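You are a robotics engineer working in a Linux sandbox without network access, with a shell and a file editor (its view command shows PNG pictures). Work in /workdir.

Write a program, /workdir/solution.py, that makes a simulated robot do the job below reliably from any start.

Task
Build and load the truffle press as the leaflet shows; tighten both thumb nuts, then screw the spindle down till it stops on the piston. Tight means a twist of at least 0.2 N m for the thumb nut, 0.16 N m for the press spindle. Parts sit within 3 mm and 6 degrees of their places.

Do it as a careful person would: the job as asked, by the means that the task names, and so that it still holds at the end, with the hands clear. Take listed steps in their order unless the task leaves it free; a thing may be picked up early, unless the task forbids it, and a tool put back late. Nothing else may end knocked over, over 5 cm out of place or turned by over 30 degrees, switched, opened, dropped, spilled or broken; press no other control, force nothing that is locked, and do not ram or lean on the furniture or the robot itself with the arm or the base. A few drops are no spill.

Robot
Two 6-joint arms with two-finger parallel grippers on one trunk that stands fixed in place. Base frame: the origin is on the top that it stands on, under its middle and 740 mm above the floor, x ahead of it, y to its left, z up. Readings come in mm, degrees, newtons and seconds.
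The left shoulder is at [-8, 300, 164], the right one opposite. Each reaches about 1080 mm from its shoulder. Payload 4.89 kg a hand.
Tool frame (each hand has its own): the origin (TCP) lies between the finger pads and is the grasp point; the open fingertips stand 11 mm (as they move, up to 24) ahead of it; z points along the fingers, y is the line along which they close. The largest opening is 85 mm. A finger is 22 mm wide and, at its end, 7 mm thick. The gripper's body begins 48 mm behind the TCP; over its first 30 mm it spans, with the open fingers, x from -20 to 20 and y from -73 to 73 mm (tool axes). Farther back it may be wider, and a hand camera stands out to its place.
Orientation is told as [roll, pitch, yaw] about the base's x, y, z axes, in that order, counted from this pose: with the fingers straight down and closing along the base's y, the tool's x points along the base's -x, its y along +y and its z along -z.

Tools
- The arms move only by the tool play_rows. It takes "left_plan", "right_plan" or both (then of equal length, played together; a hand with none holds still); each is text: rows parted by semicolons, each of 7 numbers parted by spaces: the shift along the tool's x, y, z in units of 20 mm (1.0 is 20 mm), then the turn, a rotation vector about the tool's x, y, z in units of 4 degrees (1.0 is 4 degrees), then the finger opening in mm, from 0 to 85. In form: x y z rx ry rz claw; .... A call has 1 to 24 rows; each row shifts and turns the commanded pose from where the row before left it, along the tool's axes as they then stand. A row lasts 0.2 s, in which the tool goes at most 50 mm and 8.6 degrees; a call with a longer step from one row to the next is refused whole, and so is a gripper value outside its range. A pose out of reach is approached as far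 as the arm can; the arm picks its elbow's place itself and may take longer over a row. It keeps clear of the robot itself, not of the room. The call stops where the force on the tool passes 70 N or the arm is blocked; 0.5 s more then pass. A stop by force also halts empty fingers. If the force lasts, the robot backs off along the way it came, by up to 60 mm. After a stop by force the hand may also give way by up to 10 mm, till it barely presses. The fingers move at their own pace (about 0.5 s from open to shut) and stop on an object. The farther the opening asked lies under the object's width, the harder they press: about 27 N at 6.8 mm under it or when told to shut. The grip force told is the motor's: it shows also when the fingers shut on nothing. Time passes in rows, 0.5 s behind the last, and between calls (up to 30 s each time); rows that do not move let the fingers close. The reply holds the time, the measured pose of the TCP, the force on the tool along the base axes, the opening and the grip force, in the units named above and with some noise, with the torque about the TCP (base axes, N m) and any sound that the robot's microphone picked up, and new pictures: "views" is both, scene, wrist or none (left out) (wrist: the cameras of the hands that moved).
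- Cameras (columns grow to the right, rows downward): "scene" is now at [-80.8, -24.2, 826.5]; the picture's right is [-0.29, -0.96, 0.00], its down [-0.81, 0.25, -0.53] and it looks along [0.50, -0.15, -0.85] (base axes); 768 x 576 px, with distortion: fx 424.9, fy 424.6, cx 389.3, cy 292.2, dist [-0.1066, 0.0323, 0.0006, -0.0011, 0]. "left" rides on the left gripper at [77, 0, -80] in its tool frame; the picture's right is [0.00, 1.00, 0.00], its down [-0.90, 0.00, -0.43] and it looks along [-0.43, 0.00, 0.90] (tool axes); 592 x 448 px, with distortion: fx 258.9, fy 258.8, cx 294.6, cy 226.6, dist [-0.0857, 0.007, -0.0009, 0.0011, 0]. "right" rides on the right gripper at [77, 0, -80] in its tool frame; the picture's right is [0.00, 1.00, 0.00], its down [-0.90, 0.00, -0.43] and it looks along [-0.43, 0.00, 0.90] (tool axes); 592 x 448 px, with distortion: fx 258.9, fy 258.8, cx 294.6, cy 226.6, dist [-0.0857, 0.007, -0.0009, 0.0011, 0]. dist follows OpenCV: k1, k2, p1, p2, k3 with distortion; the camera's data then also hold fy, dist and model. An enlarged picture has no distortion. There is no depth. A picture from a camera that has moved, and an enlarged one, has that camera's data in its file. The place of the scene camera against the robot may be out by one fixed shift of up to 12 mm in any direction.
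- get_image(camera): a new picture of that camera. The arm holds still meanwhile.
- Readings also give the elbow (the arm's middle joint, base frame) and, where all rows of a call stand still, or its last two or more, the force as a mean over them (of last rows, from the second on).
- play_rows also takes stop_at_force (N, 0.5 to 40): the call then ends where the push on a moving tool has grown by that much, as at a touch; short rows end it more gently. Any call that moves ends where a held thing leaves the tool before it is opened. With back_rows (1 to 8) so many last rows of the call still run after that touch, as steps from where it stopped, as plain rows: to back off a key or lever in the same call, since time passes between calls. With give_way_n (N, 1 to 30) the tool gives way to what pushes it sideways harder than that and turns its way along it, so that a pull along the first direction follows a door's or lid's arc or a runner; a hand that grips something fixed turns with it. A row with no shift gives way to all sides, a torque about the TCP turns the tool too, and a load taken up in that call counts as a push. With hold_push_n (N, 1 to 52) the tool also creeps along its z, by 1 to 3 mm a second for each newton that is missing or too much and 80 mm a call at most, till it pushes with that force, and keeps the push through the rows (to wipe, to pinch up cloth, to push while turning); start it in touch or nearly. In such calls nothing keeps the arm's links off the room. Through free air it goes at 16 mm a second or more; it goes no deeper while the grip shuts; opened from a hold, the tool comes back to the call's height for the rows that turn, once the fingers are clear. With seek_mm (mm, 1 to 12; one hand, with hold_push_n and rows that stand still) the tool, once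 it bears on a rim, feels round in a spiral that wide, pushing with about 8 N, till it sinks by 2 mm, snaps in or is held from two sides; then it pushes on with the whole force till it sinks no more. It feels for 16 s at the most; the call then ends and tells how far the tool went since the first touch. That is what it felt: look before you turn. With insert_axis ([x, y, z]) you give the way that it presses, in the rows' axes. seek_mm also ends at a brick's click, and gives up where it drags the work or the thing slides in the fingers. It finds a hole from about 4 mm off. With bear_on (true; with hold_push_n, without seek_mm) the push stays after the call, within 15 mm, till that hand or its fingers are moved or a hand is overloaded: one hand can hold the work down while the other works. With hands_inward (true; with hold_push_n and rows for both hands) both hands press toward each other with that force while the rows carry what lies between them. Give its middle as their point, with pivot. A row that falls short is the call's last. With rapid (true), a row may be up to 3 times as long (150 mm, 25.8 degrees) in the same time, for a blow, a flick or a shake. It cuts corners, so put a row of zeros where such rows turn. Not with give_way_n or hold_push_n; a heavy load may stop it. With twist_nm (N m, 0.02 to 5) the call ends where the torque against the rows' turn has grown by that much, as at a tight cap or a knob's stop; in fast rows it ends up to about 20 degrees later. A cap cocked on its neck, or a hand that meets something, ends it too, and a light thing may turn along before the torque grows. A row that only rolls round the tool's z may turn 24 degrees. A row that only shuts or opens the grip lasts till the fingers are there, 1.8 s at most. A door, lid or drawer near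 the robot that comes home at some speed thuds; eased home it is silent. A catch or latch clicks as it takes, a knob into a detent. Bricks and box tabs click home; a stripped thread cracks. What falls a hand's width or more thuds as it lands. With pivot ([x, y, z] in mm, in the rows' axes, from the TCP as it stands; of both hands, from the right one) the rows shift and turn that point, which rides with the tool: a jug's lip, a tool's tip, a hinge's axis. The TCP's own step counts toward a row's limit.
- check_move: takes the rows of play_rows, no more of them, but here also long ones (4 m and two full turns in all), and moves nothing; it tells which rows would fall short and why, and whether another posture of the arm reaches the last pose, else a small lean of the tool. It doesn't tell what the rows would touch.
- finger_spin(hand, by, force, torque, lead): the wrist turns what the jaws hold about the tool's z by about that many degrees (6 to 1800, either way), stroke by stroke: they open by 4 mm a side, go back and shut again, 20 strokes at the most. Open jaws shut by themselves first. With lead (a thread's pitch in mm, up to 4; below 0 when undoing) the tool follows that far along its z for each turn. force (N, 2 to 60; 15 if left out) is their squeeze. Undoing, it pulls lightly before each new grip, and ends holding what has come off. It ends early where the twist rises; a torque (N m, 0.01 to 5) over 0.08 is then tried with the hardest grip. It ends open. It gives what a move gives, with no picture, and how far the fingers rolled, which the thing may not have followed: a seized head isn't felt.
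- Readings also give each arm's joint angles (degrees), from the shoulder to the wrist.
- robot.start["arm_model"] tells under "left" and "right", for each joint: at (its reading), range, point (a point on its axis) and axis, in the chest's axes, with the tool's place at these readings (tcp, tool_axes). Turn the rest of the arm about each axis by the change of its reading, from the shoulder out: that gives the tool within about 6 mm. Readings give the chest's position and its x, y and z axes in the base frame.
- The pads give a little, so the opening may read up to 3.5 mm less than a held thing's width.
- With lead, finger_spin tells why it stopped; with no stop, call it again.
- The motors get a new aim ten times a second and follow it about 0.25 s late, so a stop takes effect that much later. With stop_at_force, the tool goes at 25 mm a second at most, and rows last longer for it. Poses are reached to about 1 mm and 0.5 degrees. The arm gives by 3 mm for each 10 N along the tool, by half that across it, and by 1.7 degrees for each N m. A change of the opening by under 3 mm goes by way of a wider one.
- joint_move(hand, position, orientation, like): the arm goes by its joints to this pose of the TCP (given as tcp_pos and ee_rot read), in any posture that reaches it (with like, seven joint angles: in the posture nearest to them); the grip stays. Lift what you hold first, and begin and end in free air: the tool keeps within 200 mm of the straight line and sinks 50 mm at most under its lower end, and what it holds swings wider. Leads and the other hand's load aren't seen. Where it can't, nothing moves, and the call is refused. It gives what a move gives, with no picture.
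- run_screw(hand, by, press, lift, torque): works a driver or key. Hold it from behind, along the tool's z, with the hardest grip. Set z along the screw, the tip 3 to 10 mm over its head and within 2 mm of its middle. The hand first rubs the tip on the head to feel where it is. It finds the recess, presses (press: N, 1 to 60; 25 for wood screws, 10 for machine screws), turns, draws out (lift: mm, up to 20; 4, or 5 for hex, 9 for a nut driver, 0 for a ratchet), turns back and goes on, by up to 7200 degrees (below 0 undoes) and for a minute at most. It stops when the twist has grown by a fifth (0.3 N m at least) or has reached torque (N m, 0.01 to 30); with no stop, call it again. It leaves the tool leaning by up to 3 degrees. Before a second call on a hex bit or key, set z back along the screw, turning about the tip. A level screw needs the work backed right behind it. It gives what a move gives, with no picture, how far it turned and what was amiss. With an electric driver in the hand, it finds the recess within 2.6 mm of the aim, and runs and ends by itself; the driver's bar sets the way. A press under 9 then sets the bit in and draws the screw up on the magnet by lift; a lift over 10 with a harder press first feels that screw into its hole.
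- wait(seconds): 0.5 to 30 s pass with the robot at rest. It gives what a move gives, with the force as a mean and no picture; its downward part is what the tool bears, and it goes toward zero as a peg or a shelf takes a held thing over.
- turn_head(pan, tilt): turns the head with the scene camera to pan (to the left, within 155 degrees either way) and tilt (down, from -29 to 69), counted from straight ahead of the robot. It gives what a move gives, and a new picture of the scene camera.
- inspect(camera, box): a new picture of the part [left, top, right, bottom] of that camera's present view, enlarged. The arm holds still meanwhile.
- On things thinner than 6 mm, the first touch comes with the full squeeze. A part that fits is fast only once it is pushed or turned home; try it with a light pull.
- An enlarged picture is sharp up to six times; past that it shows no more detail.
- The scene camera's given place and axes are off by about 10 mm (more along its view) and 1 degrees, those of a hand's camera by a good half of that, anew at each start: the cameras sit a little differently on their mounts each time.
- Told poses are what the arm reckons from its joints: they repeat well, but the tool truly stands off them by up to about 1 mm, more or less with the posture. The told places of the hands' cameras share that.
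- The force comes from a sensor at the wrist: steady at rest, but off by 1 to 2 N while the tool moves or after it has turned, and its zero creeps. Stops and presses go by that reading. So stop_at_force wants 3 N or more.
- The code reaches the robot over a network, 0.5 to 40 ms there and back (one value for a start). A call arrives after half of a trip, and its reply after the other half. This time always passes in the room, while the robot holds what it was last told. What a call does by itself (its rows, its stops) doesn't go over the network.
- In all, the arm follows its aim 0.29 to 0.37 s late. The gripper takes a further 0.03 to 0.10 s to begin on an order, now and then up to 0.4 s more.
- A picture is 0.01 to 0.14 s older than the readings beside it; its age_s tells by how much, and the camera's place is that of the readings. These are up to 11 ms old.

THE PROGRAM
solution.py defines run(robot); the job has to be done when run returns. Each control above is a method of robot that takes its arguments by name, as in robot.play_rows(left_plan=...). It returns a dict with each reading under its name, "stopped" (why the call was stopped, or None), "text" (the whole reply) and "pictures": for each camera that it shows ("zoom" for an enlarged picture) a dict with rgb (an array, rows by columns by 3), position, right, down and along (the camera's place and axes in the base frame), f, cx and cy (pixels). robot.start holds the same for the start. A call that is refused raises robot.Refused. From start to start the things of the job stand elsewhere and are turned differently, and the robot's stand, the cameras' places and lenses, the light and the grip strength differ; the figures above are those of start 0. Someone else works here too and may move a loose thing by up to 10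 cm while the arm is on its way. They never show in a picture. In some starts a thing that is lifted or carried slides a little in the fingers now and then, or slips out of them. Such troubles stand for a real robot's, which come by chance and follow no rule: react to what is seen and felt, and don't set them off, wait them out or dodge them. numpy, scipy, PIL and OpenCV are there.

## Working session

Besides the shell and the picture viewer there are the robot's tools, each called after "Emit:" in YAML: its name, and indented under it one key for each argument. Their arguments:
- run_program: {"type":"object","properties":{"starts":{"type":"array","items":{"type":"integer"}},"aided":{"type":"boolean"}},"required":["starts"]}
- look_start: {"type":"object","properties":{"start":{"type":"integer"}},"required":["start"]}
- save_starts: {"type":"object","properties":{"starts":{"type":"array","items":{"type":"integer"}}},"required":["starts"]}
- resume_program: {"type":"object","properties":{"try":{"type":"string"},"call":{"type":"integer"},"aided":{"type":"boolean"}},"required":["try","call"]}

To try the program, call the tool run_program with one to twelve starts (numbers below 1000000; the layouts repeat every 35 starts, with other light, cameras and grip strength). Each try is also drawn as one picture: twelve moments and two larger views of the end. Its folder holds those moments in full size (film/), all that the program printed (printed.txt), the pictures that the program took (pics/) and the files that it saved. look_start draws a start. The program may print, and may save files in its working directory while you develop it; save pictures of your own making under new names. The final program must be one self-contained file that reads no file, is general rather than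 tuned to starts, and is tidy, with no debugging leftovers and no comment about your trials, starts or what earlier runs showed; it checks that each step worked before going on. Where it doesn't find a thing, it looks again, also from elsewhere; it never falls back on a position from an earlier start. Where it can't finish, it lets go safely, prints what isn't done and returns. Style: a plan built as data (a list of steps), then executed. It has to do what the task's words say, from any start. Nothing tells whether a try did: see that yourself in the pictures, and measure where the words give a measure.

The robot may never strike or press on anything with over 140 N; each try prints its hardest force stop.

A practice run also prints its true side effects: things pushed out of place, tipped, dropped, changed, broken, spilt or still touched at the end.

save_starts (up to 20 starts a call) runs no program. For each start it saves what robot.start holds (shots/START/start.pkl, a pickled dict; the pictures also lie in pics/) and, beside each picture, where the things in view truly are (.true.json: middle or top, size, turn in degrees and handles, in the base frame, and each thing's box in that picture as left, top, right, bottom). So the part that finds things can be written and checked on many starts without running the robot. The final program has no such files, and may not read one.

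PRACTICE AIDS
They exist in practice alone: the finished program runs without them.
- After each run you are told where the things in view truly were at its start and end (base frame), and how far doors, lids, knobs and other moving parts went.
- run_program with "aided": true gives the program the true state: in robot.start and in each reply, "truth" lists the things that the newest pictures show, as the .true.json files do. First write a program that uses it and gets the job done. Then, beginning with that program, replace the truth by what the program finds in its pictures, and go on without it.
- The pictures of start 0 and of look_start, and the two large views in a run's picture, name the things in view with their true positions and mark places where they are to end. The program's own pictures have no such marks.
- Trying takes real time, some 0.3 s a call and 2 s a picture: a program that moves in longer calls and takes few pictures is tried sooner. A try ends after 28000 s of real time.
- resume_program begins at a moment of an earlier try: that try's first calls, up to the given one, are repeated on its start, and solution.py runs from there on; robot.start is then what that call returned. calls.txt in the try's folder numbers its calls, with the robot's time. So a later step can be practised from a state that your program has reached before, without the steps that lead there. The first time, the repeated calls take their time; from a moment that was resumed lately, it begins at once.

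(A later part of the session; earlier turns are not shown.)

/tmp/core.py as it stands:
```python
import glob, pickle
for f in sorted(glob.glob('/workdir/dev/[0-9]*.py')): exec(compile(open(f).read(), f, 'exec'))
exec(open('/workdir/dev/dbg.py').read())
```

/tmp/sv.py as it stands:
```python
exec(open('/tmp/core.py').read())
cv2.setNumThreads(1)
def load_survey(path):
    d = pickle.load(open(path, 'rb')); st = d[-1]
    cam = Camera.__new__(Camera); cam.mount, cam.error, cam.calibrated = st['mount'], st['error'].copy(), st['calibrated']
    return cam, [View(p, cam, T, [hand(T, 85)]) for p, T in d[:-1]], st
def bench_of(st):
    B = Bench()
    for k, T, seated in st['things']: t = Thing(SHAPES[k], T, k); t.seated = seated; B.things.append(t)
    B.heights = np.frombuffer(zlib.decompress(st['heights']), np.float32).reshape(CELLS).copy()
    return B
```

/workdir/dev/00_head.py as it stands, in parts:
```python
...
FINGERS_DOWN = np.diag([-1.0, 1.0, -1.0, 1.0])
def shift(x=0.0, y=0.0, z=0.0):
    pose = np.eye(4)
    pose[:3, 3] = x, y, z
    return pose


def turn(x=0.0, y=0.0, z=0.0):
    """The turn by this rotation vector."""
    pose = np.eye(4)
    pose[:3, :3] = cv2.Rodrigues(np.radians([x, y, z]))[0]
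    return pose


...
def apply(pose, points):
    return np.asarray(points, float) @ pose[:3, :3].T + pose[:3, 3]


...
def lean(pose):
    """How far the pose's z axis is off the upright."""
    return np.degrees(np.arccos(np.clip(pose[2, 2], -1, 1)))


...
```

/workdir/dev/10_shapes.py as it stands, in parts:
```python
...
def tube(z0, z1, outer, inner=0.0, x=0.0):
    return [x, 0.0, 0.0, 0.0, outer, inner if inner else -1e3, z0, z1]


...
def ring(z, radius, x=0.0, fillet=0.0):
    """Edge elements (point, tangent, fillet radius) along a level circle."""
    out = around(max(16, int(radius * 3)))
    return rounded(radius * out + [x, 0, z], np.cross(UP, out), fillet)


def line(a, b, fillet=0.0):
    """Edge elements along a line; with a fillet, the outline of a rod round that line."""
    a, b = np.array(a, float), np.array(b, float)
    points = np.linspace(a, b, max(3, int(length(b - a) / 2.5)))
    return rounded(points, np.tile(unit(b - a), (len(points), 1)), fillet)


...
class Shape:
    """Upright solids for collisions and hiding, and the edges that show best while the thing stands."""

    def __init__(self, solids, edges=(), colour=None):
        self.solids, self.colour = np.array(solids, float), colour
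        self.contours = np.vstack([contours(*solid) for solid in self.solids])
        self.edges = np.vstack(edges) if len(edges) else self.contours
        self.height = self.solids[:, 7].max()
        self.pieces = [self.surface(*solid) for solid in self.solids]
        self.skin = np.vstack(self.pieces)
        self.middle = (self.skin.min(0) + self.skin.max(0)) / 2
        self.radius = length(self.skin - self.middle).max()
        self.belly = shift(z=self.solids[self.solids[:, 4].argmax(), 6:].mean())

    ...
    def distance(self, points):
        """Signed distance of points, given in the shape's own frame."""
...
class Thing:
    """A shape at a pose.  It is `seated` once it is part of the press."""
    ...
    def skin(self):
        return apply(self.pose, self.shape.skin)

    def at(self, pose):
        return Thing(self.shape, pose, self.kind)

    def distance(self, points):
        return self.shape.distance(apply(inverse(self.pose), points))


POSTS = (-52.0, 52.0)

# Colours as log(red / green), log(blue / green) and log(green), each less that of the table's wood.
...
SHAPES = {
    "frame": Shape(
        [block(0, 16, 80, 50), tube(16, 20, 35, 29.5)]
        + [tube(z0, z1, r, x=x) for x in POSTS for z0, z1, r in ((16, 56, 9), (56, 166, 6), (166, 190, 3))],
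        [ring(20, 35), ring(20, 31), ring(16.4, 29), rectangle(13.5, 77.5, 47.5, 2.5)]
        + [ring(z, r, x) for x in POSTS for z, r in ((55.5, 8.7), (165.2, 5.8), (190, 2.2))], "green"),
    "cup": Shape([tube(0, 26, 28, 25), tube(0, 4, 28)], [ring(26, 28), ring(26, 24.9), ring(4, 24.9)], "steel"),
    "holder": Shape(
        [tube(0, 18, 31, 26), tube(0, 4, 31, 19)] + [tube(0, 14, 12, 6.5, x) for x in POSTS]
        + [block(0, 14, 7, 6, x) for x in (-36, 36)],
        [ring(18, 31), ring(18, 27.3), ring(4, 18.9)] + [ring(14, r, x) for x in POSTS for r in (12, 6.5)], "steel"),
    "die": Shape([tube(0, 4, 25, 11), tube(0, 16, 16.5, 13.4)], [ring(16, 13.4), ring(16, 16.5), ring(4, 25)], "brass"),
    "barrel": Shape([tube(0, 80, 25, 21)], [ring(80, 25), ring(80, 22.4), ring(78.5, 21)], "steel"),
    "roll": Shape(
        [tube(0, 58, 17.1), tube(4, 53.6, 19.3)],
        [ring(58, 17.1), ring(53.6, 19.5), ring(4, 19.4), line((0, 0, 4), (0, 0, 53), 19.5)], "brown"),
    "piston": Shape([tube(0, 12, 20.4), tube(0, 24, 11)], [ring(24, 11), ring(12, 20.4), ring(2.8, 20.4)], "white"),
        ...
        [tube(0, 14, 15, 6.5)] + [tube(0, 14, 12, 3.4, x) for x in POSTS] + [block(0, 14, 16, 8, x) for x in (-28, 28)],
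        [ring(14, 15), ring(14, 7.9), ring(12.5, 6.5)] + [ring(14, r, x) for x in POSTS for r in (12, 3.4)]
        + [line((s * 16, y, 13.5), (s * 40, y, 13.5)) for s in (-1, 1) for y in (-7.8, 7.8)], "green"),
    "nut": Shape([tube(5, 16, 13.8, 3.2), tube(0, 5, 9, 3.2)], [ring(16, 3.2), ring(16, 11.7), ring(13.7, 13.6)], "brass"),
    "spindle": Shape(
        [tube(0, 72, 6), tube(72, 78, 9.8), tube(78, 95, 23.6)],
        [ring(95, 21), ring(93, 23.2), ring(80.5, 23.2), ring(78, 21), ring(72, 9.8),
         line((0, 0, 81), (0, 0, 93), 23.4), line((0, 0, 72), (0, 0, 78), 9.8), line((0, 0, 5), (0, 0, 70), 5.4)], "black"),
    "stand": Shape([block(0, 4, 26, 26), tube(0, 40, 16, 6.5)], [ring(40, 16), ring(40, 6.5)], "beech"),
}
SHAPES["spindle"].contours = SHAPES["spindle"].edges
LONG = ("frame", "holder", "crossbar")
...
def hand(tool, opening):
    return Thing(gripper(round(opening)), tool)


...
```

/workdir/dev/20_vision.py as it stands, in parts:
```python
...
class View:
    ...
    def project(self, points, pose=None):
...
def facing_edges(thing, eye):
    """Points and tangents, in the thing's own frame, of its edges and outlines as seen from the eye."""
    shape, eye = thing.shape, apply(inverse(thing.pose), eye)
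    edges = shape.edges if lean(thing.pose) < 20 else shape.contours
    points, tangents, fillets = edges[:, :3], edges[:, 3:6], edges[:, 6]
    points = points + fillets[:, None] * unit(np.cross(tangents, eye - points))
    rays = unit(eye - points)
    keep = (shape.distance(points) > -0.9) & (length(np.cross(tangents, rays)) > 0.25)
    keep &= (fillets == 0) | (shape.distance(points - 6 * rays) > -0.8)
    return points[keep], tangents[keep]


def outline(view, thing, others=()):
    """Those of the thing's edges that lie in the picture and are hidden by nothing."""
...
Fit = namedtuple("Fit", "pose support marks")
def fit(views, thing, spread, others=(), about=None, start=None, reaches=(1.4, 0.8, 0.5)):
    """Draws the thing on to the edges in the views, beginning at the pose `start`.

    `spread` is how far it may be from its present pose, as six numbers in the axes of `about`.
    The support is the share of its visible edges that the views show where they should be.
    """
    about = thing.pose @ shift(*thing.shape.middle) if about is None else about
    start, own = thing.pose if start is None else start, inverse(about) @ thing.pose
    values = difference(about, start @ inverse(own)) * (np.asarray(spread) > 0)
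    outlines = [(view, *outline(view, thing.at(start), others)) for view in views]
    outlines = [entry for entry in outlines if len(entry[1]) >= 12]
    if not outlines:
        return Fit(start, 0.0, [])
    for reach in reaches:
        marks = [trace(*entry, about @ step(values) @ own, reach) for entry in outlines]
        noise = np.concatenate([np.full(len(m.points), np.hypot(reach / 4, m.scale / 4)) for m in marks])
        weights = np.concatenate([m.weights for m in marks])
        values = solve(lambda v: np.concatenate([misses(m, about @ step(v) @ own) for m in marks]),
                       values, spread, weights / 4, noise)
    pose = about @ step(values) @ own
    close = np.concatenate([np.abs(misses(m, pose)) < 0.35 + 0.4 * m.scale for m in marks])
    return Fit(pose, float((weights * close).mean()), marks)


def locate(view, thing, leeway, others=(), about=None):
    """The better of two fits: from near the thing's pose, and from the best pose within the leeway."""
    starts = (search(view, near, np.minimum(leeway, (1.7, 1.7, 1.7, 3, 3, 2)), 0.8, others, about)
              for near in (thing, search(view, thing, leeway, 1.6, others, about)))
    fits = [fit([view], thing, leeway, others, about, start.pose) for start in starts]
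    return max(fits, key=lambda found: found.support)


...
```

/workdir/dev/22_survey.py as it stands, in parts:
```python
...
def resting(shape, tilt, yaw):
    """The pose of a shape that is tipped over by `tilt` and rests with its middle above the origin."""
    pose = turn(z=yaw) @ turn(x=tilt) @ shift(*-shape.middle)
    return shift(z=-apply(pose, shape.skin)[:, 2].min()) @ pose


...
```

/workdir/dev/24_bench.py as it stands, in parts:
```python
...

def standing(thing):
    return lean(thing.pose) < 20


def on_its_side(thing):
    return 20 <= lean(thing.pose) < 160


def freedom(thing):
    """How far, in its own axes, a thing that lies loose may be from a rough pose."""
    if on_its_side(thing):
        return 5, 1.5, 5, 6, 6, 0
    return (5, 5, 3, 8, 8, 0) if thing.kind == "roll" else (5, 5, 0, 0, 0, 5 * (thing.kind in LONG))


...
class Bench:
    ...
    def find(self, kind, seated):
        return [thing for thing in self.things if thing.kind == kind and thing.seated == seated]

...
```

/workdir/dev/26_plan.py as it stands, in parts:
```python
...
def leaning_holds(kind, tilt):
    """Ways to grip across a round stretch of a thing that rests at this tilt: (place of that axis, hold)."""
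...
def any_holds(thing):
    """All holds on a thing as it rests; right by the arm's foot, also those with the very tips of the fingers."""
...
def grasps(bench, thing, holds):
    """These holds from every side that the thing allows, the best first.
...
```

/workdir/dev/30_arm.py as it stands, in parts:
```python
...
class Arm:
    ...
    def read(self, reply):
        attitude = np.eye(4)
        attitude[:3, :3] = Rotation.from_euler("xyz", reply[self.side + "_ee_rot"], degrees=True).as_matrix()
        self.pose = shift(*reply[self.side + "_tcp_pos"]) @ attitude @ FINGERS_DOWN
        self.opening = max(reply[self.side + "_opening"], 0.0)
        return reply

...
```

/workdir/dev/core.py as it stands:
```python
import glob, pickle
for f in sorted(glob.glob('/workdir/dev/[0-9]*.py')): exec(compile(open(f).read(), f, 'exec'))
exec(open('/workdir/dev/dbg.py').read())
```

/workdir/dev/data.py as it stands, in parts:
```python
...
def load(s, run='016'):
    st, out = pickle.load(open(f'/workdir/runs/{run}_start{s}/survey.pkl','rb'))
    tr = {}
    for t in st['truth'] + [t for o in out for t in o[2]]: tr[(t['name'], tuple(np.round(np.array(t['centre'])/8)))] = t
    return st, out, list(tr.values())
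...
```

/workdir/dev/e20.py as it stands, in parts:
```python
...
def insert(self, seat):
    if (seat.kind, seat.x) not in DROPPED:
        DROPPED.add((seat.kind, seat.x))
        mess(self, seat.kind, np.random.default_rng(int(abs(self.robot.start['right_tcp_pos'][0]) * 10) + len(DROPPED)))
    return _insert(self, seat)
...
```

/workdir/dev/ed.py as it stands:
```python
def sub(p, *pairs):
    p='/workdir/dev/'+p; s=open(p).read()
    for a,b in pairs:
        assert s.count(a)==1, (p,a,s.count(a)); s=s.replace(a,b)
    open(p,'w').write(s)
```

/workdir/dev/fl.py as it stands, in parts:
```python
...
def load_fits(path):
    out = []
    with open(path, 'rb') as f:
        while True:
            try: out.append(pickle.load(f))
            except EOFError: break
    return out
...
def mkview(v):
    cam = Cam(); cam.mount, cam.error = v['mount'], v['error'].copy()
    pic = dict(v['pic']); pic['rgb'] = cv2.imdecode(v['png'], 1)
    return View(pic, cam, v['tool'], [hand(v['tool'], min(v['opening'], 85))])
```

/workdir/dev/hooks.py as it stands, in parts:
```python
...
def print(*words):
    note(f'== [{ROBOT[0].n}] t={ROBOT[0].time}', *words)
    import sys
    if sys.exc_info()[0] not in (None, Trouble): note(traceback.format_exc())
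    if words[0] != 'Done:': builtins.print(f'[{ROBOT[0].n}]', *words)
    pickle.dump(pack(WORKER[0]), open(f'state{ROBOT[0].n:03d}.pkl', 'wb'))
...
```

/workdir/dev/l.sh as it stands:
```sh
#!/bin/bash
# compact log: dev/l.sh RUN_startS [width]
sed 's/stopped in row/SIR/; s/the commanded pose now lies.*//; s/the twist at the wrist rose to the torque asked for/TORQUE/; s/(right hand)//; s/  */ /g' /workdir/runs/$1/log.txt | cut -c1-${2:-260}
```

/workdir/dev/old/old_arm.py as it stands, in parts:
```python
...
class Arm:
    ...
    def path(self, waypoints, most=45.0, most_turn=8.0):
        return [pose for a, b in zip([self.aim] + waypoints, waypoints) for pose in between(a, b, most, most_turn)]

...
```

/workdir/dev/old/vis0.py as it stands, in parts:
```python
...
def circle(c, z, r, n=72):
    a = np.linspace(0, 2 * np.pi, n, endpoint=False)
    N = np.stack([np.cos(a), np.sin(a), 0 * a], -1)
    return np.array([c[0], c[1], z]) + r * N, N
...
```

```bash
cd /workdir; grep -E "FIT.*(cup|nut|crossbar|holder|barrel)" runs/031_start{4,13,19}/log.txt | grep -E "tilt 1[78]" | sed 's/runs.031_//; s/log.txt://; s/  */ /g; s/ d\[[^]]*\]//' | cut -c1-150 | head -50; cat /tmp/fl.py
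```

```text
start4/ FIT[86] cup s0.44 at [ 198.52 -171.28 0. 0. 0. 0. ] err [-0.37 -0.28 0. ] true tilt 180 yaw 99.0
start4/ FIT[86] cup s0.44 at [ 198.8 -171.28 -0.83 -0. 0.05 -0. ] err [-0.08 -0.28 -0.83] true tilt 180 yaw 99.0
start4/ FIT[94] cup inhand s0.48 at [ 392.93 -260.96 213.27 0.22 0.46 119.7 ] err [ 2.87 -5.74 7.27] true tilt 180 yaw -142.0
start4/ FIT[94] cup inhand s0.51 at [ 393.44 -261.87 214.11 -0.1 1.24 119.7 ] err [ 3.22 -6.54 8.11] true tilt 180 yaw -142.0
start4/ FIT[138] cup s0.45 at [ 211.14 -152.95 0. 0. 0. 0. ] err [-0.75 0.05 0. ] true tilt 180 yaw 179.0
start4/ FIT[138] cup s0.45 at [ 211.25 -152.84 -0.76 -0.13 0.18 -0. ] err [-0.6 0.19 -0.76] true tilt 180 yaw 179.0
start4/ FIT[146] cup inhand s0.46 at [ 389.14 -255.94 204.69 0.26 -0.39 -140. ] err [ 0.08 -0.91 -1.31] true tilt 180 yaw -1.0
start4/ FIT[146] cup inhand s0.53 at [ 395.48 -250.57 214.28 0.11 -0.64 -140. ] err [6.49 4.47 8.28] true tilt 180 yaw -1.0
start4/ FIT[191] cup s0.44 at [ 211.53 -152.05 0. 0. 0. 0. ] err [-0.36 -0.05 0. ] true tilt 180 yaw -141.0
start4/ FIT[191] cup s0.45 at [ 211.66 -151.98 -0.89 -0.2 0.19 -0. ] err [-0.19 0.06 -0.89] true tilt 180 yaw -141.0
start4/ FIT[199] cup inhand s0.53 at [ 386.17 -247.83 214.97 0.48 -0.87 -59.8 ] err [-3.97 7.19 7.97] true tilt 180 yaw 119.0
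start4/ FIT[199] cup inhand s0.52 at [ 386.03 -247.64 215.16 0.5 -0.66 -59.8 ] err [-4.09 7.34 8.16] true tilt 180 yaw 119.0
start4/ FIT[244] cup s0.44 at [ 211.53 -151.81 0. 0. 0. 0. ] err [-0.36 0.19 0. ] true tilt 179 yaw -101.0
start4/ FIT[244] cup s0.44 at [ 211.68 -151.71 -1. -0.2 0.18 -0. ] err [-0.17 0.33 -1. ] true tilt 179 yaw -101.0
start4/ FIT[251] cup inhand s0.44 at [ 390.77 -254.73 204.92 0.21 -0.71 40. ] err [-0.23 0.21 -2.08] true tilt 180 yaw -101.0
start4/ FIT[251] cup inhand s0.44 at [ 390.76 -254.73 204.93 0.2 -0.7 40. ] err [-0.24 0.2 -2.07] true tilt 180 yaw -101.0
start4/ FIT[261] cup s0.45 at [ 389.43 -255.04 15.05 0.19 0.06 89.84] err [-0.53 0.09 -0.95] true tilt 179 yaw -101.0
start4/ FIT[261] cup s0.45 at [ 389.42 -255.04 15.05 0.2 0.07 89.84] err [-0.53 0.09 -0.95] true tilt 179 yaw -101.0
start4/ FIT[503] barrel s0.50 at [ 178.67 -122.32 0. 0. 0. 0. ] err [ 1.67 -0.32 0. ] true tilt 180 yaw 47.0
start4/ FIT[503] barrel s0.58 at [ 180.79 -121.95 -7.67 0.07 0.16 0. ] err [ 3.91 0. -7.67] true tilt 180 yaw 47.0
start4/ FIT[511] barrel inhand s0.77 at [ 389.64 -255.43 210.51 -0.44 -0.13 89.8 ] err [ 0.33 3.48 -4.49] true tilt 180 yaw 138.0
start4/ FIT[523] barrel inhand s0.77 at [ 388.61 -256.65 207.96 1.02 2.15 89.74] err [-0.67 2.85 -4.08] true tilt 178 yaw 141.0
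start4/ FIT[534] barrel inhand s0.81 at [ 389.43 -258.23 212.08 -0.02 1.44 89.99] err [-0.58 1.78 0.07] true tilt 178 yaw 146.0
start4/ FIT[544] barrel s0.70 at [ 389.68 -252.41 58.32 0.2 -0.08 90.04] err [-0.18 3.54 -5.68] true tilt 180 yaw 146.0
start4/ FIT[663] barrel s0.48 at [ 388.6 -255.48 64. 0. 0. 89.88] err [-1.4 0.52 0. ] true tilt 180 yaw 146.0
start13/ FIT[783] barrel s0.54 at [ 300.62 -101.61 0. 0. 0. -120. ] err [ 0.62 -1.61 0. ] true tilt 180 yaw -39.0
start13/ FIT[783] barrel s0.66 at [ 299.03 -103.58 -6.54 0.04 -0.12 -120. ] err [-0.95 -3.5 -6.54] true tilt 180 yaw -39.0
start13/ FIT[791] barrel inhand s0.76 at [ 348.29 -284.62 211.16 -0.23 1.15 8.9 ] err [ 3.05 0.67 -2.85] true tilt 179 yaw 90.0
start13/ FIT[802] barrel inhand s0.77 at [ 345.42 -285.02 209.14 0.41 3.53 9.52] err [ 2.89 1.1 -1.94] true tilt 177 yaw 88.0
start13/ FIT[811] barrel s0.66 at [ 350.14 -284.48 61.04 -0.04 1.56 9.18] err [ 1.21 0.72 -2.97] true tilt 180 yaw 88.0
start13/ FIT[886] barrel s0.50 at [ 350.96 -284.71 64. 0. 0. 8.86] err [0.96 0.29 0. ] true tilt 180 yaw 88.0
start13/ FIT[1015] crossbar s0.75 at [ 223.06 -121.78 0. 0. 0. 156.72] err [ 0.06 -0.78 0. ] true tilt 180 yaw 157.0
start13/ FIT[1023] crossbar inhand s0.65 at [ 349.45 -284.05 207.37 -0.09 -0.09 5.98] err [0.44 0.96 0.37] true tilt 180 yaw 6.0
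start13/ FIT[1030] crossbar s0.69 at [ 350.64 -284.42 166.79 0.2 0.34 8.89] err [-0.32 0.56 0.79] true tilt 180 yaw 9.0
start13/ FIT[1088] crossbar s0.72 at [ 350.65 -284.21 166. 0. 0. 9.13] err [-0.35 0.79 0. ] true tilt 180 yaw 9.0
start13/ FIT[1154] crossbar s0.72 at [ 350.09 -284.67 166. 0. 0. 8.98] err [0.09 0.33 0. ] true tilt 180 yaw 9.0
start13/ FIT[1224] crossbar s0.59 at [ 351.51 -285.32 166. 0. 0. 9.07] err [0.51 0.68 0. ] true tilt 180 yaw 9.0
start13/ FIT[1345] crossbar s0.75 at [ 350.12 -284.47 166. 0. 0. 8.89] err [0.12 0.53 0. ] true tilt 180 yaw 9.0
start13/ FIT[1449] crossbar s0.71 at [ 350.27 -286.39 166. 0. 0. 8.92] err [-0.73 0.61 0. ] true tilt 180 yaw 9.0
start19/ FIT[158] holder s0.70 at [ 311.69 -380.13 18. 180. 0. 39.59] err [ 1.69 -0.13 0. ] true tilt 180 yaw -140.0
start19/ FIT[608] crossbar s0.66 at [ 276.1 -666.77 0. 0. 0. 11.69] err [ 0.1 -0.77 0. ] true tilt 180 yaw 12.0
start19/ FIT[616] crossbar inhand s0.65 at [ 425.39 -500.85 207.61 -0.37 0.04 -175.94] err [-0.62 -0.9 1.61] true tilt 180 yaw -176.0
start19/ FIT[624] crossbar s0.65 at [ 425.38 -500.17 167.08 0.22 -0.2 1.5 ] err [-0.65 -0.2 1.08] true tilt 180 yaw -178.0
start19/ FIT[684] crossbar s0.62 at [ 426.11 -499.62 166. 0. 0. 1.85] err [0.11 0.38 0. ] true tilt 180 yaw -178.0
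start19/ FIT[748] nut s0.74 at [ 364.43 -357.32 0. 0. 0. 0. ] err [-1.57 0.68 0. ] true tilt 180 yaw -137.0
start19/ FIT[755] nut inhand s0.84 at [ 478.59 -499.35 203.24 0.05 -1.22 11.3 ] err [-0.58 -0.39 -3.76] true tilt 180 yaw -125.0
start19/ FIT[756] crossbar s0.65 at [ 425.35 -499.63 166. 0. 0. 1.41] err [-0.65 -0.63 0. ] true tilt 180 yaw -178.0
start19/ FIT[763] nut s0.68 at [ 475.66 -498.3 179.68 0.04 -0.43 1.41] err [-1.4 -0.3 -0.32] true tilt 180 yaw -124.0
start19/ FIT[871] crossbar s0.52 at [ 425.88 -498.38 166. 0. 0. 1.48] err [-0.12 0.62 0. ] true tilt 180 yaw -178.0
exec(open('/tmp/core.py').read())
def load_fits(path):
    out = []
    with open(path, 'rb') as f:
        while True:
            try: out.append(pickle.load(f))
            except EOFError: break
    return out
class Cam: pass
def mkview(v):
    cam = Cam(); cam.mount, cam.error = v['mount'], v['error'].copy()
    pic = dict(v['pic']); pic['rgb'] = cv2.imdecode(v['png'], 1)
    return View(pic, cam, v['tool'], [hand(v['tool'], min(v['opening'], 85))])
```

```bash
cd /workdir; cat > /tmp/t62.py <<'E'
exec(open('/tmp/fl.py').read())
import sys
def img(run, n):
    f = [f for f in load_fits(f'runs/{run}/fits.pkl') if f['n']==n][0]
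    v = mkview(f['view']); t = Thing(SHAPES[f['kind']], f['found'])
    px = v.project(t.skin); lo, hi = px.min(0), px.max(0); c=(lo+hi)/2; h=(hi-lo).max()/2*1.15
    M = np.array([[190/h,0,190-c[0]*190/h],[0,190/h,190-c[1]*190/h]])
    im = cv2.warpAffine(v.rgb, M, (380,380), flags=cv2.INTER_CUBIC)
    cv2.putText(im, f"{run} {n} {f['kind']} {[q['tilt'] for q in f['truth']]}", (4,14), 0, 0.45, (255,255,0), 1)
    return im
def first(run, kind, k=0):
    return [f['n'] for f in load_fits(f'runs/{run}/fits.pkl') if f['kind']==kind and not f['inhand']][k]
a = [img('031_start4',86), img('031_start4',503), img('031_start13',1015), img('031_start19',748)]
b = [img(r, first(r,k)) for r,k in (('031_start4','cup'),('031_start4','barrel'),('031_start13','crossbar'),('031_start19','nut'))]
cv2.imwrite('/tmp/a.png', np.vstack([np.hstack(a), np.hstack(b)])[..., ::-1])
E
python3 /tmp/t62.py
```

```text
(no output)
```

View /tmp/a.png

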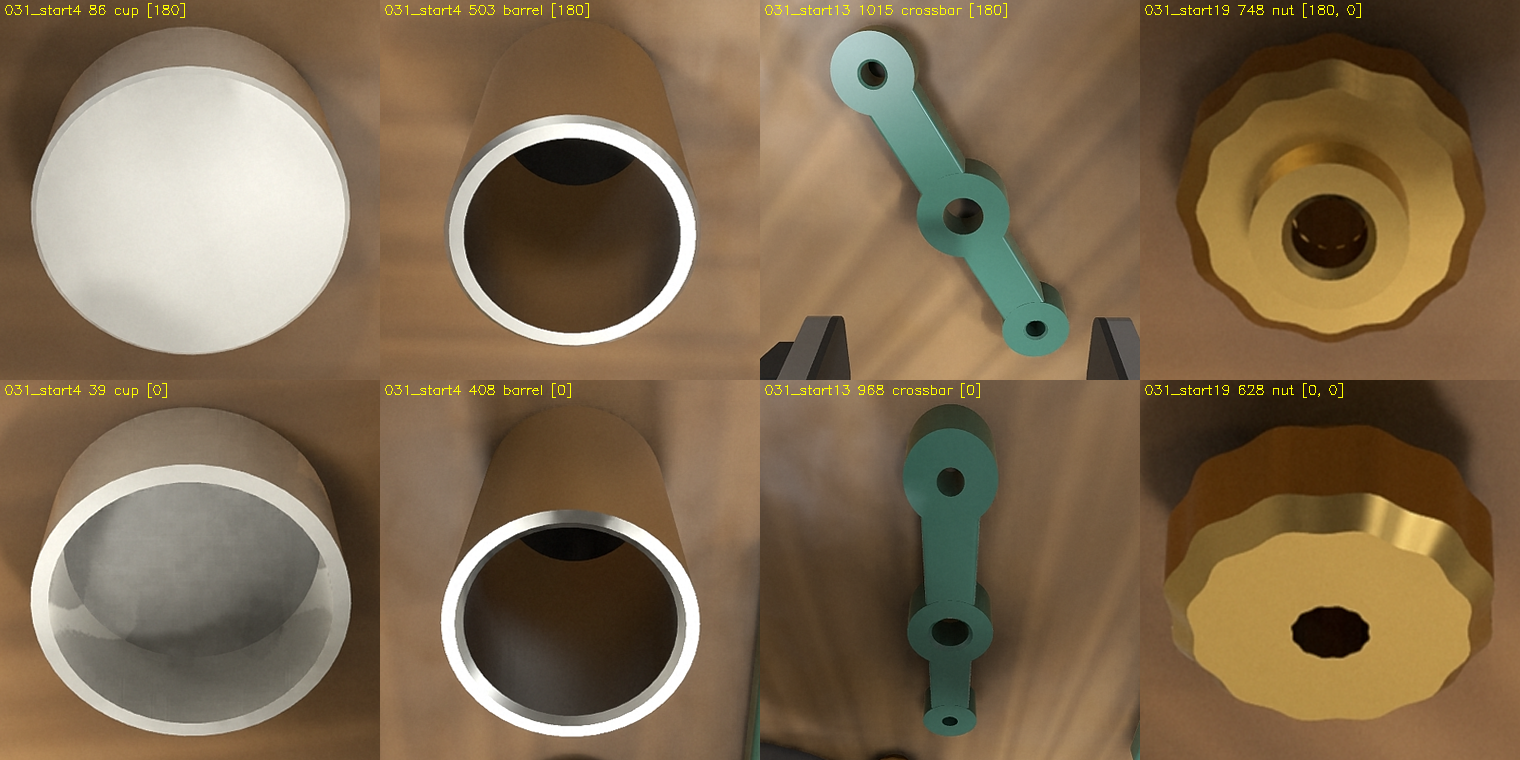

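```bash
cd /workdir; ls runs/031_start0/*.pkl | tr '\n' ' ' | sed 's/runs.031_start0.//g'; echo; cat > /tmp/t63.py <<'E'
exec(open('/tmp/sv.py').read())
st = pickle.load(open('runs/031_start0/state430.pkl','rb')); B = bench_of(st)
th = B.find('die', False)[0]; print(th.middle, lean(th.pose))
H = any_holds(th); print([(round(lean(h.held @ FINGERS_DOWN)), round(h.cost,1)) for x,h in H])
G = grasps(B, th, H)
from collections import Counter
print(Counter(round(lean(g.tool @ FINGERS_DOWN)) for g in G))
for kind, tilt in (('die',180),('nut',180),('nut',90),('cup',180),('piston',180),('crossbar',180),('holder',180),('barrel',180)):
    print(kind, tilt, sorted({round(lean(resting(SHAPES[kind], tilt, 0) @ inverse(h.held) @ FINGERS_DOWN)) for x,h in leaning_holds(kind, tilt)}))
for slant in (50,60,70,80):
    for sg in (1,-1):
        T = turn(y=sg*slant) @ FINGERS_DOWN
        print(slant, sg, 'lowest', hand(T, 40).skin[:,2].min().round(1))
E
python3 /tmp/t63.py; dev/l.sh 031_start0 200 | sed -n '/\[244\]/,/\[262\]/p' | head -24; dev/l.sh 031_start13 220 | sed -n '/\[908\]/,/\[966\]/p' | grep -E "FIT|==|SURVEY"
```

```text
fits.pkl state003.pkl state034.pkl state049.pkl state1068.pkl state120.pkl state1291.pkl state135.pkl state191.pkl state207.pkl state430.pkl state567.pkl state611.pkl state703.pkl state843.pkl survey034.pkl survey082.pkl survey1020.pkl survey1068.pkl survey1100.pkl survey1147.pkl survey1195.pkl survey1243.pkl survey1291.pkl survey168.pkl survey240.pkl survey288.pkl survey336.pkl survey383.pkl survey430.pkl survey461.pkl survey508.pkl survey555.pkl survey600.pkl survey644.pkl survey692.pkl survey736.pkl survey784.pkl survey832.pkl survey876.pkl survey924.pkl survey972.pkl 
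[ 200.1  -178.01    8.  ] 180.0
[(110, np.float64(10.5)), (120, np.float64(9.1)), (130, np.float64(8.4)), (140, np.float64(7.6)), (150, np.float64(6.6)), (160, np.float64(5.8)), (170, np.float64(4.9)), (180, np.float64(3.9)), (170, np.float64(4.9)), (160, np.float64(5.8)), (150, np.float64(6.6)), (140, np.float64(7.6)), (130, np.float64(8.6)), (180, np.float64(2.1))]
Counter({0: 68, 10: 44, 40: 42, 20: 41, 30: 41, 50: 14, 60: 12})
die 180 [0, 10, 20, 30, 40, 50, 60, 70]
nut 180 [0, 10, 20, 30, 40, 50, 60]
nut 90 [0, 10, 20, 30, 40, 50, 60, 70]
cup 180 [0, 10, 20, 30, 40, 50, 60, 70]
piston 180 [0, 10, 20, 30, 40, 50, 60, 70]
crossbar 180 [0, 10, 20, 30, 40, 50, 60, 70]
holder 180 [0, 10, 20, 30, 40, 50, 60, 70]
barrel 180 [0, 10, 20, 30, 40, 50, 60, 70]
50 1 lowest -22.6
50 -1 lowest -23.5
60 1 lowest -20.5
60 -1 lowest -44.5
70 1 lowest -23.1
70 -1 lowest -64.1
80 1 lowest -38.7
80 -1 lowest -81.8
== [908] t=1801.7 Trouble: what the hand held has slipped out
 SURVEY[941] 10 views 12s cam [ 0.98 -2.15 4.4 -0.39 0.44 -0.49] frame [ 350 -285 95]; stand [ 410 -425 20]; crossbar [ 183 -257 7]; nut [ 482 -274 8]; nut [ 152 -368 8]; spindle [ 257 -510 17] t77
 SURVEY[960] 16 views 14s cam [ 0.98 -2.15 4.4 -0.39 0.44 -0.49] frame [ 350 -285 95]; stand [ 410 -425 20]; crossbar [ 183 -257 7]; nut [ 482 -274 8]; nut [ 152 -368 8]; spindle [ 257 -510 17] t76
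 FIT[964] piston s0.69 d[-2.28 0.19 2.54 -0.08 -0.03 0. ] at [ 347.59 -285.04 136.54 -0.08 -0.03 8.89] err [326.58 40.98 128.54] true tilt 90 yaw -146.0
== [964] t=1902.2 Done: piston on the roll
```

```bash
cd /workdir; dev/l.sh 031_start13 200 | sed -n '/\[121[0-9]\]/,/\[1231\] t/p' | tail -12; echo; dev/l.sh 031_start19 200 | sed -n '/\[48[2-9]\]/,/\[494\] t/p' | tail -12; echo;  dev/l.sh 031_start4 200 | sed -n '/\[59[3-9]\]/,/\[601\] t/p' | tail -12; echo; dev/l.sh 030_start16 200 | sed -n '/\[11[6-9]\]/,/\[124\] t/p' | tail -12
```

```text
 [1222] 2350.1 play_r6 [352.0 -277.2 296.2] [-0.5 -77.1 -90.7] F[0.0 0.3 -6.1] M[-0.66 0.0 -0.1] o46.4 g40.5 
 FIT[1223] spindle inhand s0.70 d[ 0.08 0.44 0.72 -0.39 1.07 -0. ] at [ 352.31 -284.18 207.54 0.97 0.02 -0.81] err [0.44 1.01 0.03] true tilt 0 yaw -21.0
 FIT[1224] crossbar s0.59 d[ 1.28 -0.2 0. 0. 0. 0.45] at [ 351.51 -285.32 166. 0. 0. 9.07] err [0.51 0.68 0. ] true tilt 180 yaw 9.0
 [1225] 2351.8 play_r2 [352.4 -276.6 296.2] [-0.5 -78.1 -90.7] F[0.2 0.6 -6.0] M[-0.65 0.01 -0.13] o46.4 g40.0 
 [1226] 2353.6 play_r6 {'stop_at_force': 10} [352.3 -276.8 273.6] [-0.4 -78.0 -90.8] F[-0.2 0.2 -1.0] M[-0.01 -0.01 0.03] o46.4 g40.9 
 [1227] 2355.1 play_r4 [351.0 -277.1 272.2] [-0.5 -78.0 -90.7] F[0.0 0.4 -1.0] M[-0.01 0.0 0.0] o46.4 g40.4 
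 [1228] 2357.7 play_r10 {'stop_at_force': 8} [351.4 -276.6 257.5] [-0.5 -78.0 -90.7] F[0.0 -0.3 -0.9] M[0.01 0.01 0.0] o46.4 g40.9 
 [1229] 2358.9 play_r2 [351.4 -276.6 257.5] [-0.5 -78.0 -90.7] F[-0.4 -0.1 0.1] M[0.02 -0.01 0.06] o57.1 g0.1 
 [1230] 2361.0 play_r7 [351.5 -276.6 302.6] [-0.6 -78.1 -90.7] F[0.0 -0.4 0.0] M[0.0 0.0 -0.01] o57.1 g0.0 
 FIT[1231] spindle s0.20 d[ 0.59 1.11 -2.49 0.65 -0.49 -0. ] at [ 351.92 -284.14 170.51 0.65 -0.49 9.07] err [ 0.73 1.29 37.01] true tilt 0 yaw -14.0
 FIT[1231] spindle s0.23 d[ 3.2 -4.39 -12.17 -8.73 -6.02 -0. ] at [ 355.36 -289.15 160.83 -8.76 -6. 9.53] err [-1.54 3.19 26.53] true tilt 0 yaw -14.0
== [1231] t=2361.0 Trouble: the spindle is not where it should be

 [482] 886.1 play_r4 {'stop_at_force': 8} [426.0 -500.0 171.0] [-0.1 0.1 1.5] F[-1.0 -0.1 -0.4] M[0.01 -0.14 -0.02] o38.1 g22.5 
 [483] 887.4 play_r2 [426.0 -500.0 170.9] [-0.1 0.1 1.5] F[-0.5 0.0 0.6] M[-0.01 -0.08 -0.01] o48.1 g0.1 
 [484] 889.5 play_r7 [426.0 -500.0 215.8] [-0.1 0.1 1.5] F[0.4 0.0 -0.4] M[0.0 0.06 -0.02] o48.1 g0.1 
 FIT[485] roll s0.90 d[ 0.76 0.21 1.14 0.04 -1.11 -0. ] at [ 427.04 -499.66 77.14 0.04 -1.11 1.67] err [0.64 0.31 1.14] true tilt 0 yaw 149.0
== [485] t=889.5 Done: paste roll in the barrel
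 [487] 907.8 play_r24 [131.2 -686.1 182.2] [0.1 -50.1 -160.3] F[-2.1 -1.4 1.2] M[-0.15 -0.3 0.06] o44.0 g0.0 
 [488] 909.5 play_r5 [131.4 -686.3 112.4] [0.1 -50.1 -160.2] F[-1.8 -0.9 0.2] M[-0.21 -0.16 0.09] o44.0 g0.0 
 FIT[490] piston s0.80 d[1.62 0.57 0. 0. 0. 0. ] at [ 123.47 -689.83 0. 0. 0. 0. ] err [ 1.47 -0.83 0. ] true tilt 0 yaw 17.0
 [492] 911.1 play_r4 [133.8 -685.8 60.2] [0.1 -50.1 -160.2] F[-2.4 -1.4 0.9] M[-0.13 -0.3 0.07] o44.0 g0.1 
 [493] 913.2 play_r7 {'stop_at_force': 6} [133.6 -685.8 37.1] [0.1 -50.1 -160.2] F[0.4 0.3 0.7] M[0.0 -0.02 0.03] o44.0 g0.1 
 [494] 914.7 play_r2 [133.6 -685.8 37.2] [0.1 -50.1 -160.2] F[0.6 0.4 1.0] M[-0.03 0.01 0.06] o21.8 g22.8 
== [494] t=914.7 Trouble: there is no way to bring the piston there

 [593] 1121.2 play_r24 [180.7 -130.3 104.6] [0.0 1.4 92.2] F[0.2 0.1 0.3] M[-0.01 0.02 0.0] o61.2 g0.1 
 [594] 1122.2 play_r2 [180.7 -130.4 104.6] [0.0 1.3 92.1] F[0.4 -0.4 0.3] M[0.06 0.05 -0.01] o61.2 g0.1 
 FIT[596] roll s0.71 d[-0.11 0.57 -0.46 1.68 -0.58 -0. ] at [ 179.39 -101.11 18.87 90.38 -0.05 1.73] err [-0.57 -0.09 -0.33] true tilt 90 yaw -178.0
 [598] 1123.7 play_r3 [180.7 -130.4 68.9] [0.1 -0.2 91.7] F[0.0 -0.1 0.3] M[0.01 -0.01 -0.01] o61.2 g0.0 
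 [599] 1126.5 play_r11 {'stop_at_force': 6} [180.4 -130.5 28.5] [0.1 -0.2 91.7] F[0.2 -0.1 -0.7] M[0.02 0.03 0.0] o61.2 g0.1 
 [600] 1127.9 play_r2 [180.4 -130.5 28.5] [0.1 -0.2 91.7] F[0.0 0.1 -0.1] M[0.0 0.0 0.0] o0.0 g26.5 
 [601] 1129.3 play_r2 [180.4 -130.5 28.5] [0.1 -0.2 91.6] F[0.0 0.3 -0.5] M[-0.03 0.0 -0.01] o60.4 g0.0 
== [601] t=1129.3 Trouble: the fingers missed the roll

 [117] 212.4 play_r19 [549.6 87.8 144.3] [-0.3 -1.3 20.1] F[1.1 -0.4 -2.4] M[0.02 0.12 -0.02] o60.3 g0.0 
 FIT[119] roll s0.67 d[-0.26 0.93 -0. 0. -0. -0. ] at [551.39 88.73 0.88 0.06 -1.48 -0. ] err [-0.2 0.7 0.87] true tilt 0 yaw 115.0
 [121] 214.1 play_r4 [549.2 88.7 89.3] [-0.3 -1.3 20.1] F[2.3 0.0 -1.8] M[-0.04 0.3 -0.03] o60.3 g0.0 
 [122] 216.1 play_r7 {'stop_at_force': 6} [549.3 88.4 70.6] [-0.1 -1.4 20.1] F[-1.2 -2.0 2.6] M[0.26 -0.09 0.02] o60.3 g0.4 
 [123] 217.6 play_r2 [549.3 88.5 69.1] [-0.6 -1.4 20.2] F[-0.7 0.3 -0.8] M[-0.05 -0.1 0.0] o0.0 g17.8 
 [124] 219.0 play_r2 [549.3 88.5 69.0] [-0.6 -1.4 20.2] F[-0.5 0.2 -0.7] M[-0.04 -0.07 0.0] o60.3 g0.1 
== [124] t=219.0 Trouble: the fingers missed the roll
```

```bash
cd /workdir; cat > /tmp/e.py <<'E'
import sys; sys.path.insert(0,'/workdir/dev')
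from ed import sub
sub('10_shapes.py',
('''    """Upright solids for collisions and hiding, and the edges that show best while the thing stands."""

    def __init__(self, solids, edges=(), colour=None):
''','''    """Upright solids for collisions and hiding, and the edges that show best from above and from below."""

    def __init__(self, solids, edges=(), colour=None, underside=()):
'''),
('''        self.edges = np.vstack(edges) if len(edges) else self.contours
''','''        self.edges, self.underside = (np.vstack(some) if len(some) else self.contours for some in (edges, underside))
'''),
('''    "cup": Shape([tube(0, 26, 28, 25), tube(0, 4, 28)], [ring(26, 28), ring(26, 24.9), ring(4, 24.9)], "steel"),
''','''    "cup": Shape(
        [tube(0, 26, 28, 25), tube(0, 4, 28)], [ring(26, 28), ring(26, 24.9), ring(4, 24.9)], "steel",
        [ring(0, 27), ring(1, 28)]),
'''),
('''    "barrel": Shape([tube(0, 80, 25, 21)], [ring(80, 25), ring(80, 22.4), ring(78.5, 21)], "steel"),
''','''    "barrel": Shape(
        [tube(0, 80, 25, 21)], [ring(80, 25), ring(80, 22.4), ring(78.5, 21)], "steel",
        [ring(1.2, 25), ring(0, 23.8), ring(0, 21)]),
'''),
('''        [ring(14, 15), ring(14, 7.9), ring(12.5, 6.5)] + [ring(14, r, x) for x in POSTS for r in (12, 3.4)]
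        + [line((s * 16, y, 13.5), (s * 40, y, 13.5)) for s in (-1, 1) for y in (-7.8, 7.8)], "green"),
    "nut": Shape([tube(5, 16, 13.8, 3.2), tube(0, 5, 9, 3.2)], [ring(16, 3.2), ring(16, 11.7), ring(13.7, 13.6)], "brass"),
''','''        [ring(14, 15), ring(14, 7.9), ring(12.5, 6.5)] + [ring(14, r, x) for x in POSTS for r in (12, 3.4)]
        + [line((s * 16, y, 13.5), (s * 40, y, 13.5)) for s in (-1, 1) for y in (-7.8, 7.8)], "green",
        [ring(0, 15), ring(0, 6.5)] + [ring(z, r, x) for x in POSTS for z, r in ((0, 12), (0, 4.4), (1, 3.4))]
        + [line((s * 16, y, 0.5), (s * 40, y, 0.5)) for s in (-1, 1) for y in (-7.8, 7.8)]),
    "nut": Shape(
        [tube(5, 16, 13.8, 3.2), tube(0, 5, 9, 3.2)], [ring(16, 3.2), ring(16, 11.7), ring(13.7, 13.6)], "brass",
        [ring(0, 6.5), ring(0, 4), ring(0.8, 3.2), ring(5, 11.7), ring(7.3, 13.6)]),
'''),
('''SHAPES["spindle"].contours = SHAPES["spindle"].edges''','''SHAPES["spindle"].contours = SHAPES["spindle"].underside = SHAPES["spindle"].edges'''))
sub('20_vision.py',
('''    edges = shape.edges if lean(thing.pose) < 20 else shape.contours
''','''    edges = shape.edges if standing(thing) else shape.contours if on_its_side(thing) else shape.underside
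'''),
('''    The support is the share of its visible edges that the views show where they should be.
''','''    The support is the share of its visible edges, other than those that it shares with the others,
    that the views show where they should be.
'''),
('''    return Fit(pose, float((weights * close).mean()), marks)
''','''    points = apply(pose, np.vstack([m.points for m in marks]))
    apart = np.all([close == close] + [other.distance(points) > 1.5 for other in others], 0)
    return Fit(pose, float((weights * close)[apart].sum() / max(apart.sum(), 12)), marks)
'''))
sub('24_bench.py', ('''def standing(thing):
    return lean(thing.pose) < 20


def on_its_side(thing):
    return 20 <= lean(thing.pose) < 160


''',''))
sub('10_shapes.py', ('''POSTS = (-52.0, 52.0)
''','''def standing(thing):
    return lean(thing.pose) < 20


def on_its_side(thing):
    return 20 <= lean(thing.pose) < 160


def turned_over(thing):
    return thing.at(thing.pose @ shift(z=thing.shape.height) @ turn(x=180))


POSTS = (-52.0, 52.0)
'''))
E
python3 /tmp/e.py; cat > /tmp/t64.py <<'E'
exec(open('/tmp/fl.py').read())
# radial edge profiles of the undersides
def prof(run, n):
    f = [f for f in load_fits(f'runs/{run}/fits.pkl') if f['n']==n][0]
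    v = mkview(f['view']); t = turned_over(Thing(SHAPES[f['kind']], f['found'], f['kind']))
    r = locate(v, t, (4,4,0,0,0,3*(t.kind in LONG)), [], None)
    t = t.at(r.pose); print(run, n, f['kind'], 'upright', round(f['support'],2), 'flipped', round(r.support,2))
    px = v.project(t.skin); lo, hi = px.min(0), px.max(0); c=(lo+hi)/2; h=(hi-lo).max()/2*1.05; k=300/h
    M = np.array([[k,0,300-c[0]*k],[0,k,300-c[1]*k]])
    im = cv2.warpAffine(v.rgb, M, (600,600), flags=cv2.INTER_CUBIC)
    for u in v.project(apply(t.pose, outline(v,t)[0])):
        cv2.circle(im, tuple(int(round(x*16)) for x in M@np.r_[u,1]), 20, (255,0,255), -1, cv2.LINE_AA, 4)
    return im
a = [prof('031_start4',86), prof('031_start4',503), prof('031_start13',1015), prof('031_start19',748)]
cv2.imwrite('/tmp/a.png', np.vstack([np.hstack(a[:2]), np.hstack(a[2:])])[..., ::-1])
E
python3 /tmp/t64.py
```

```text
031_start4 86 cup upright 0.44 flipped 0.94
031_start4 503 barrel upright 0.5 flipped 0.92
031_start13 1015 crossbar upright 0.75 flipped 0.86
031_start19 748 nut upright 0.74 flipped 0.73
```

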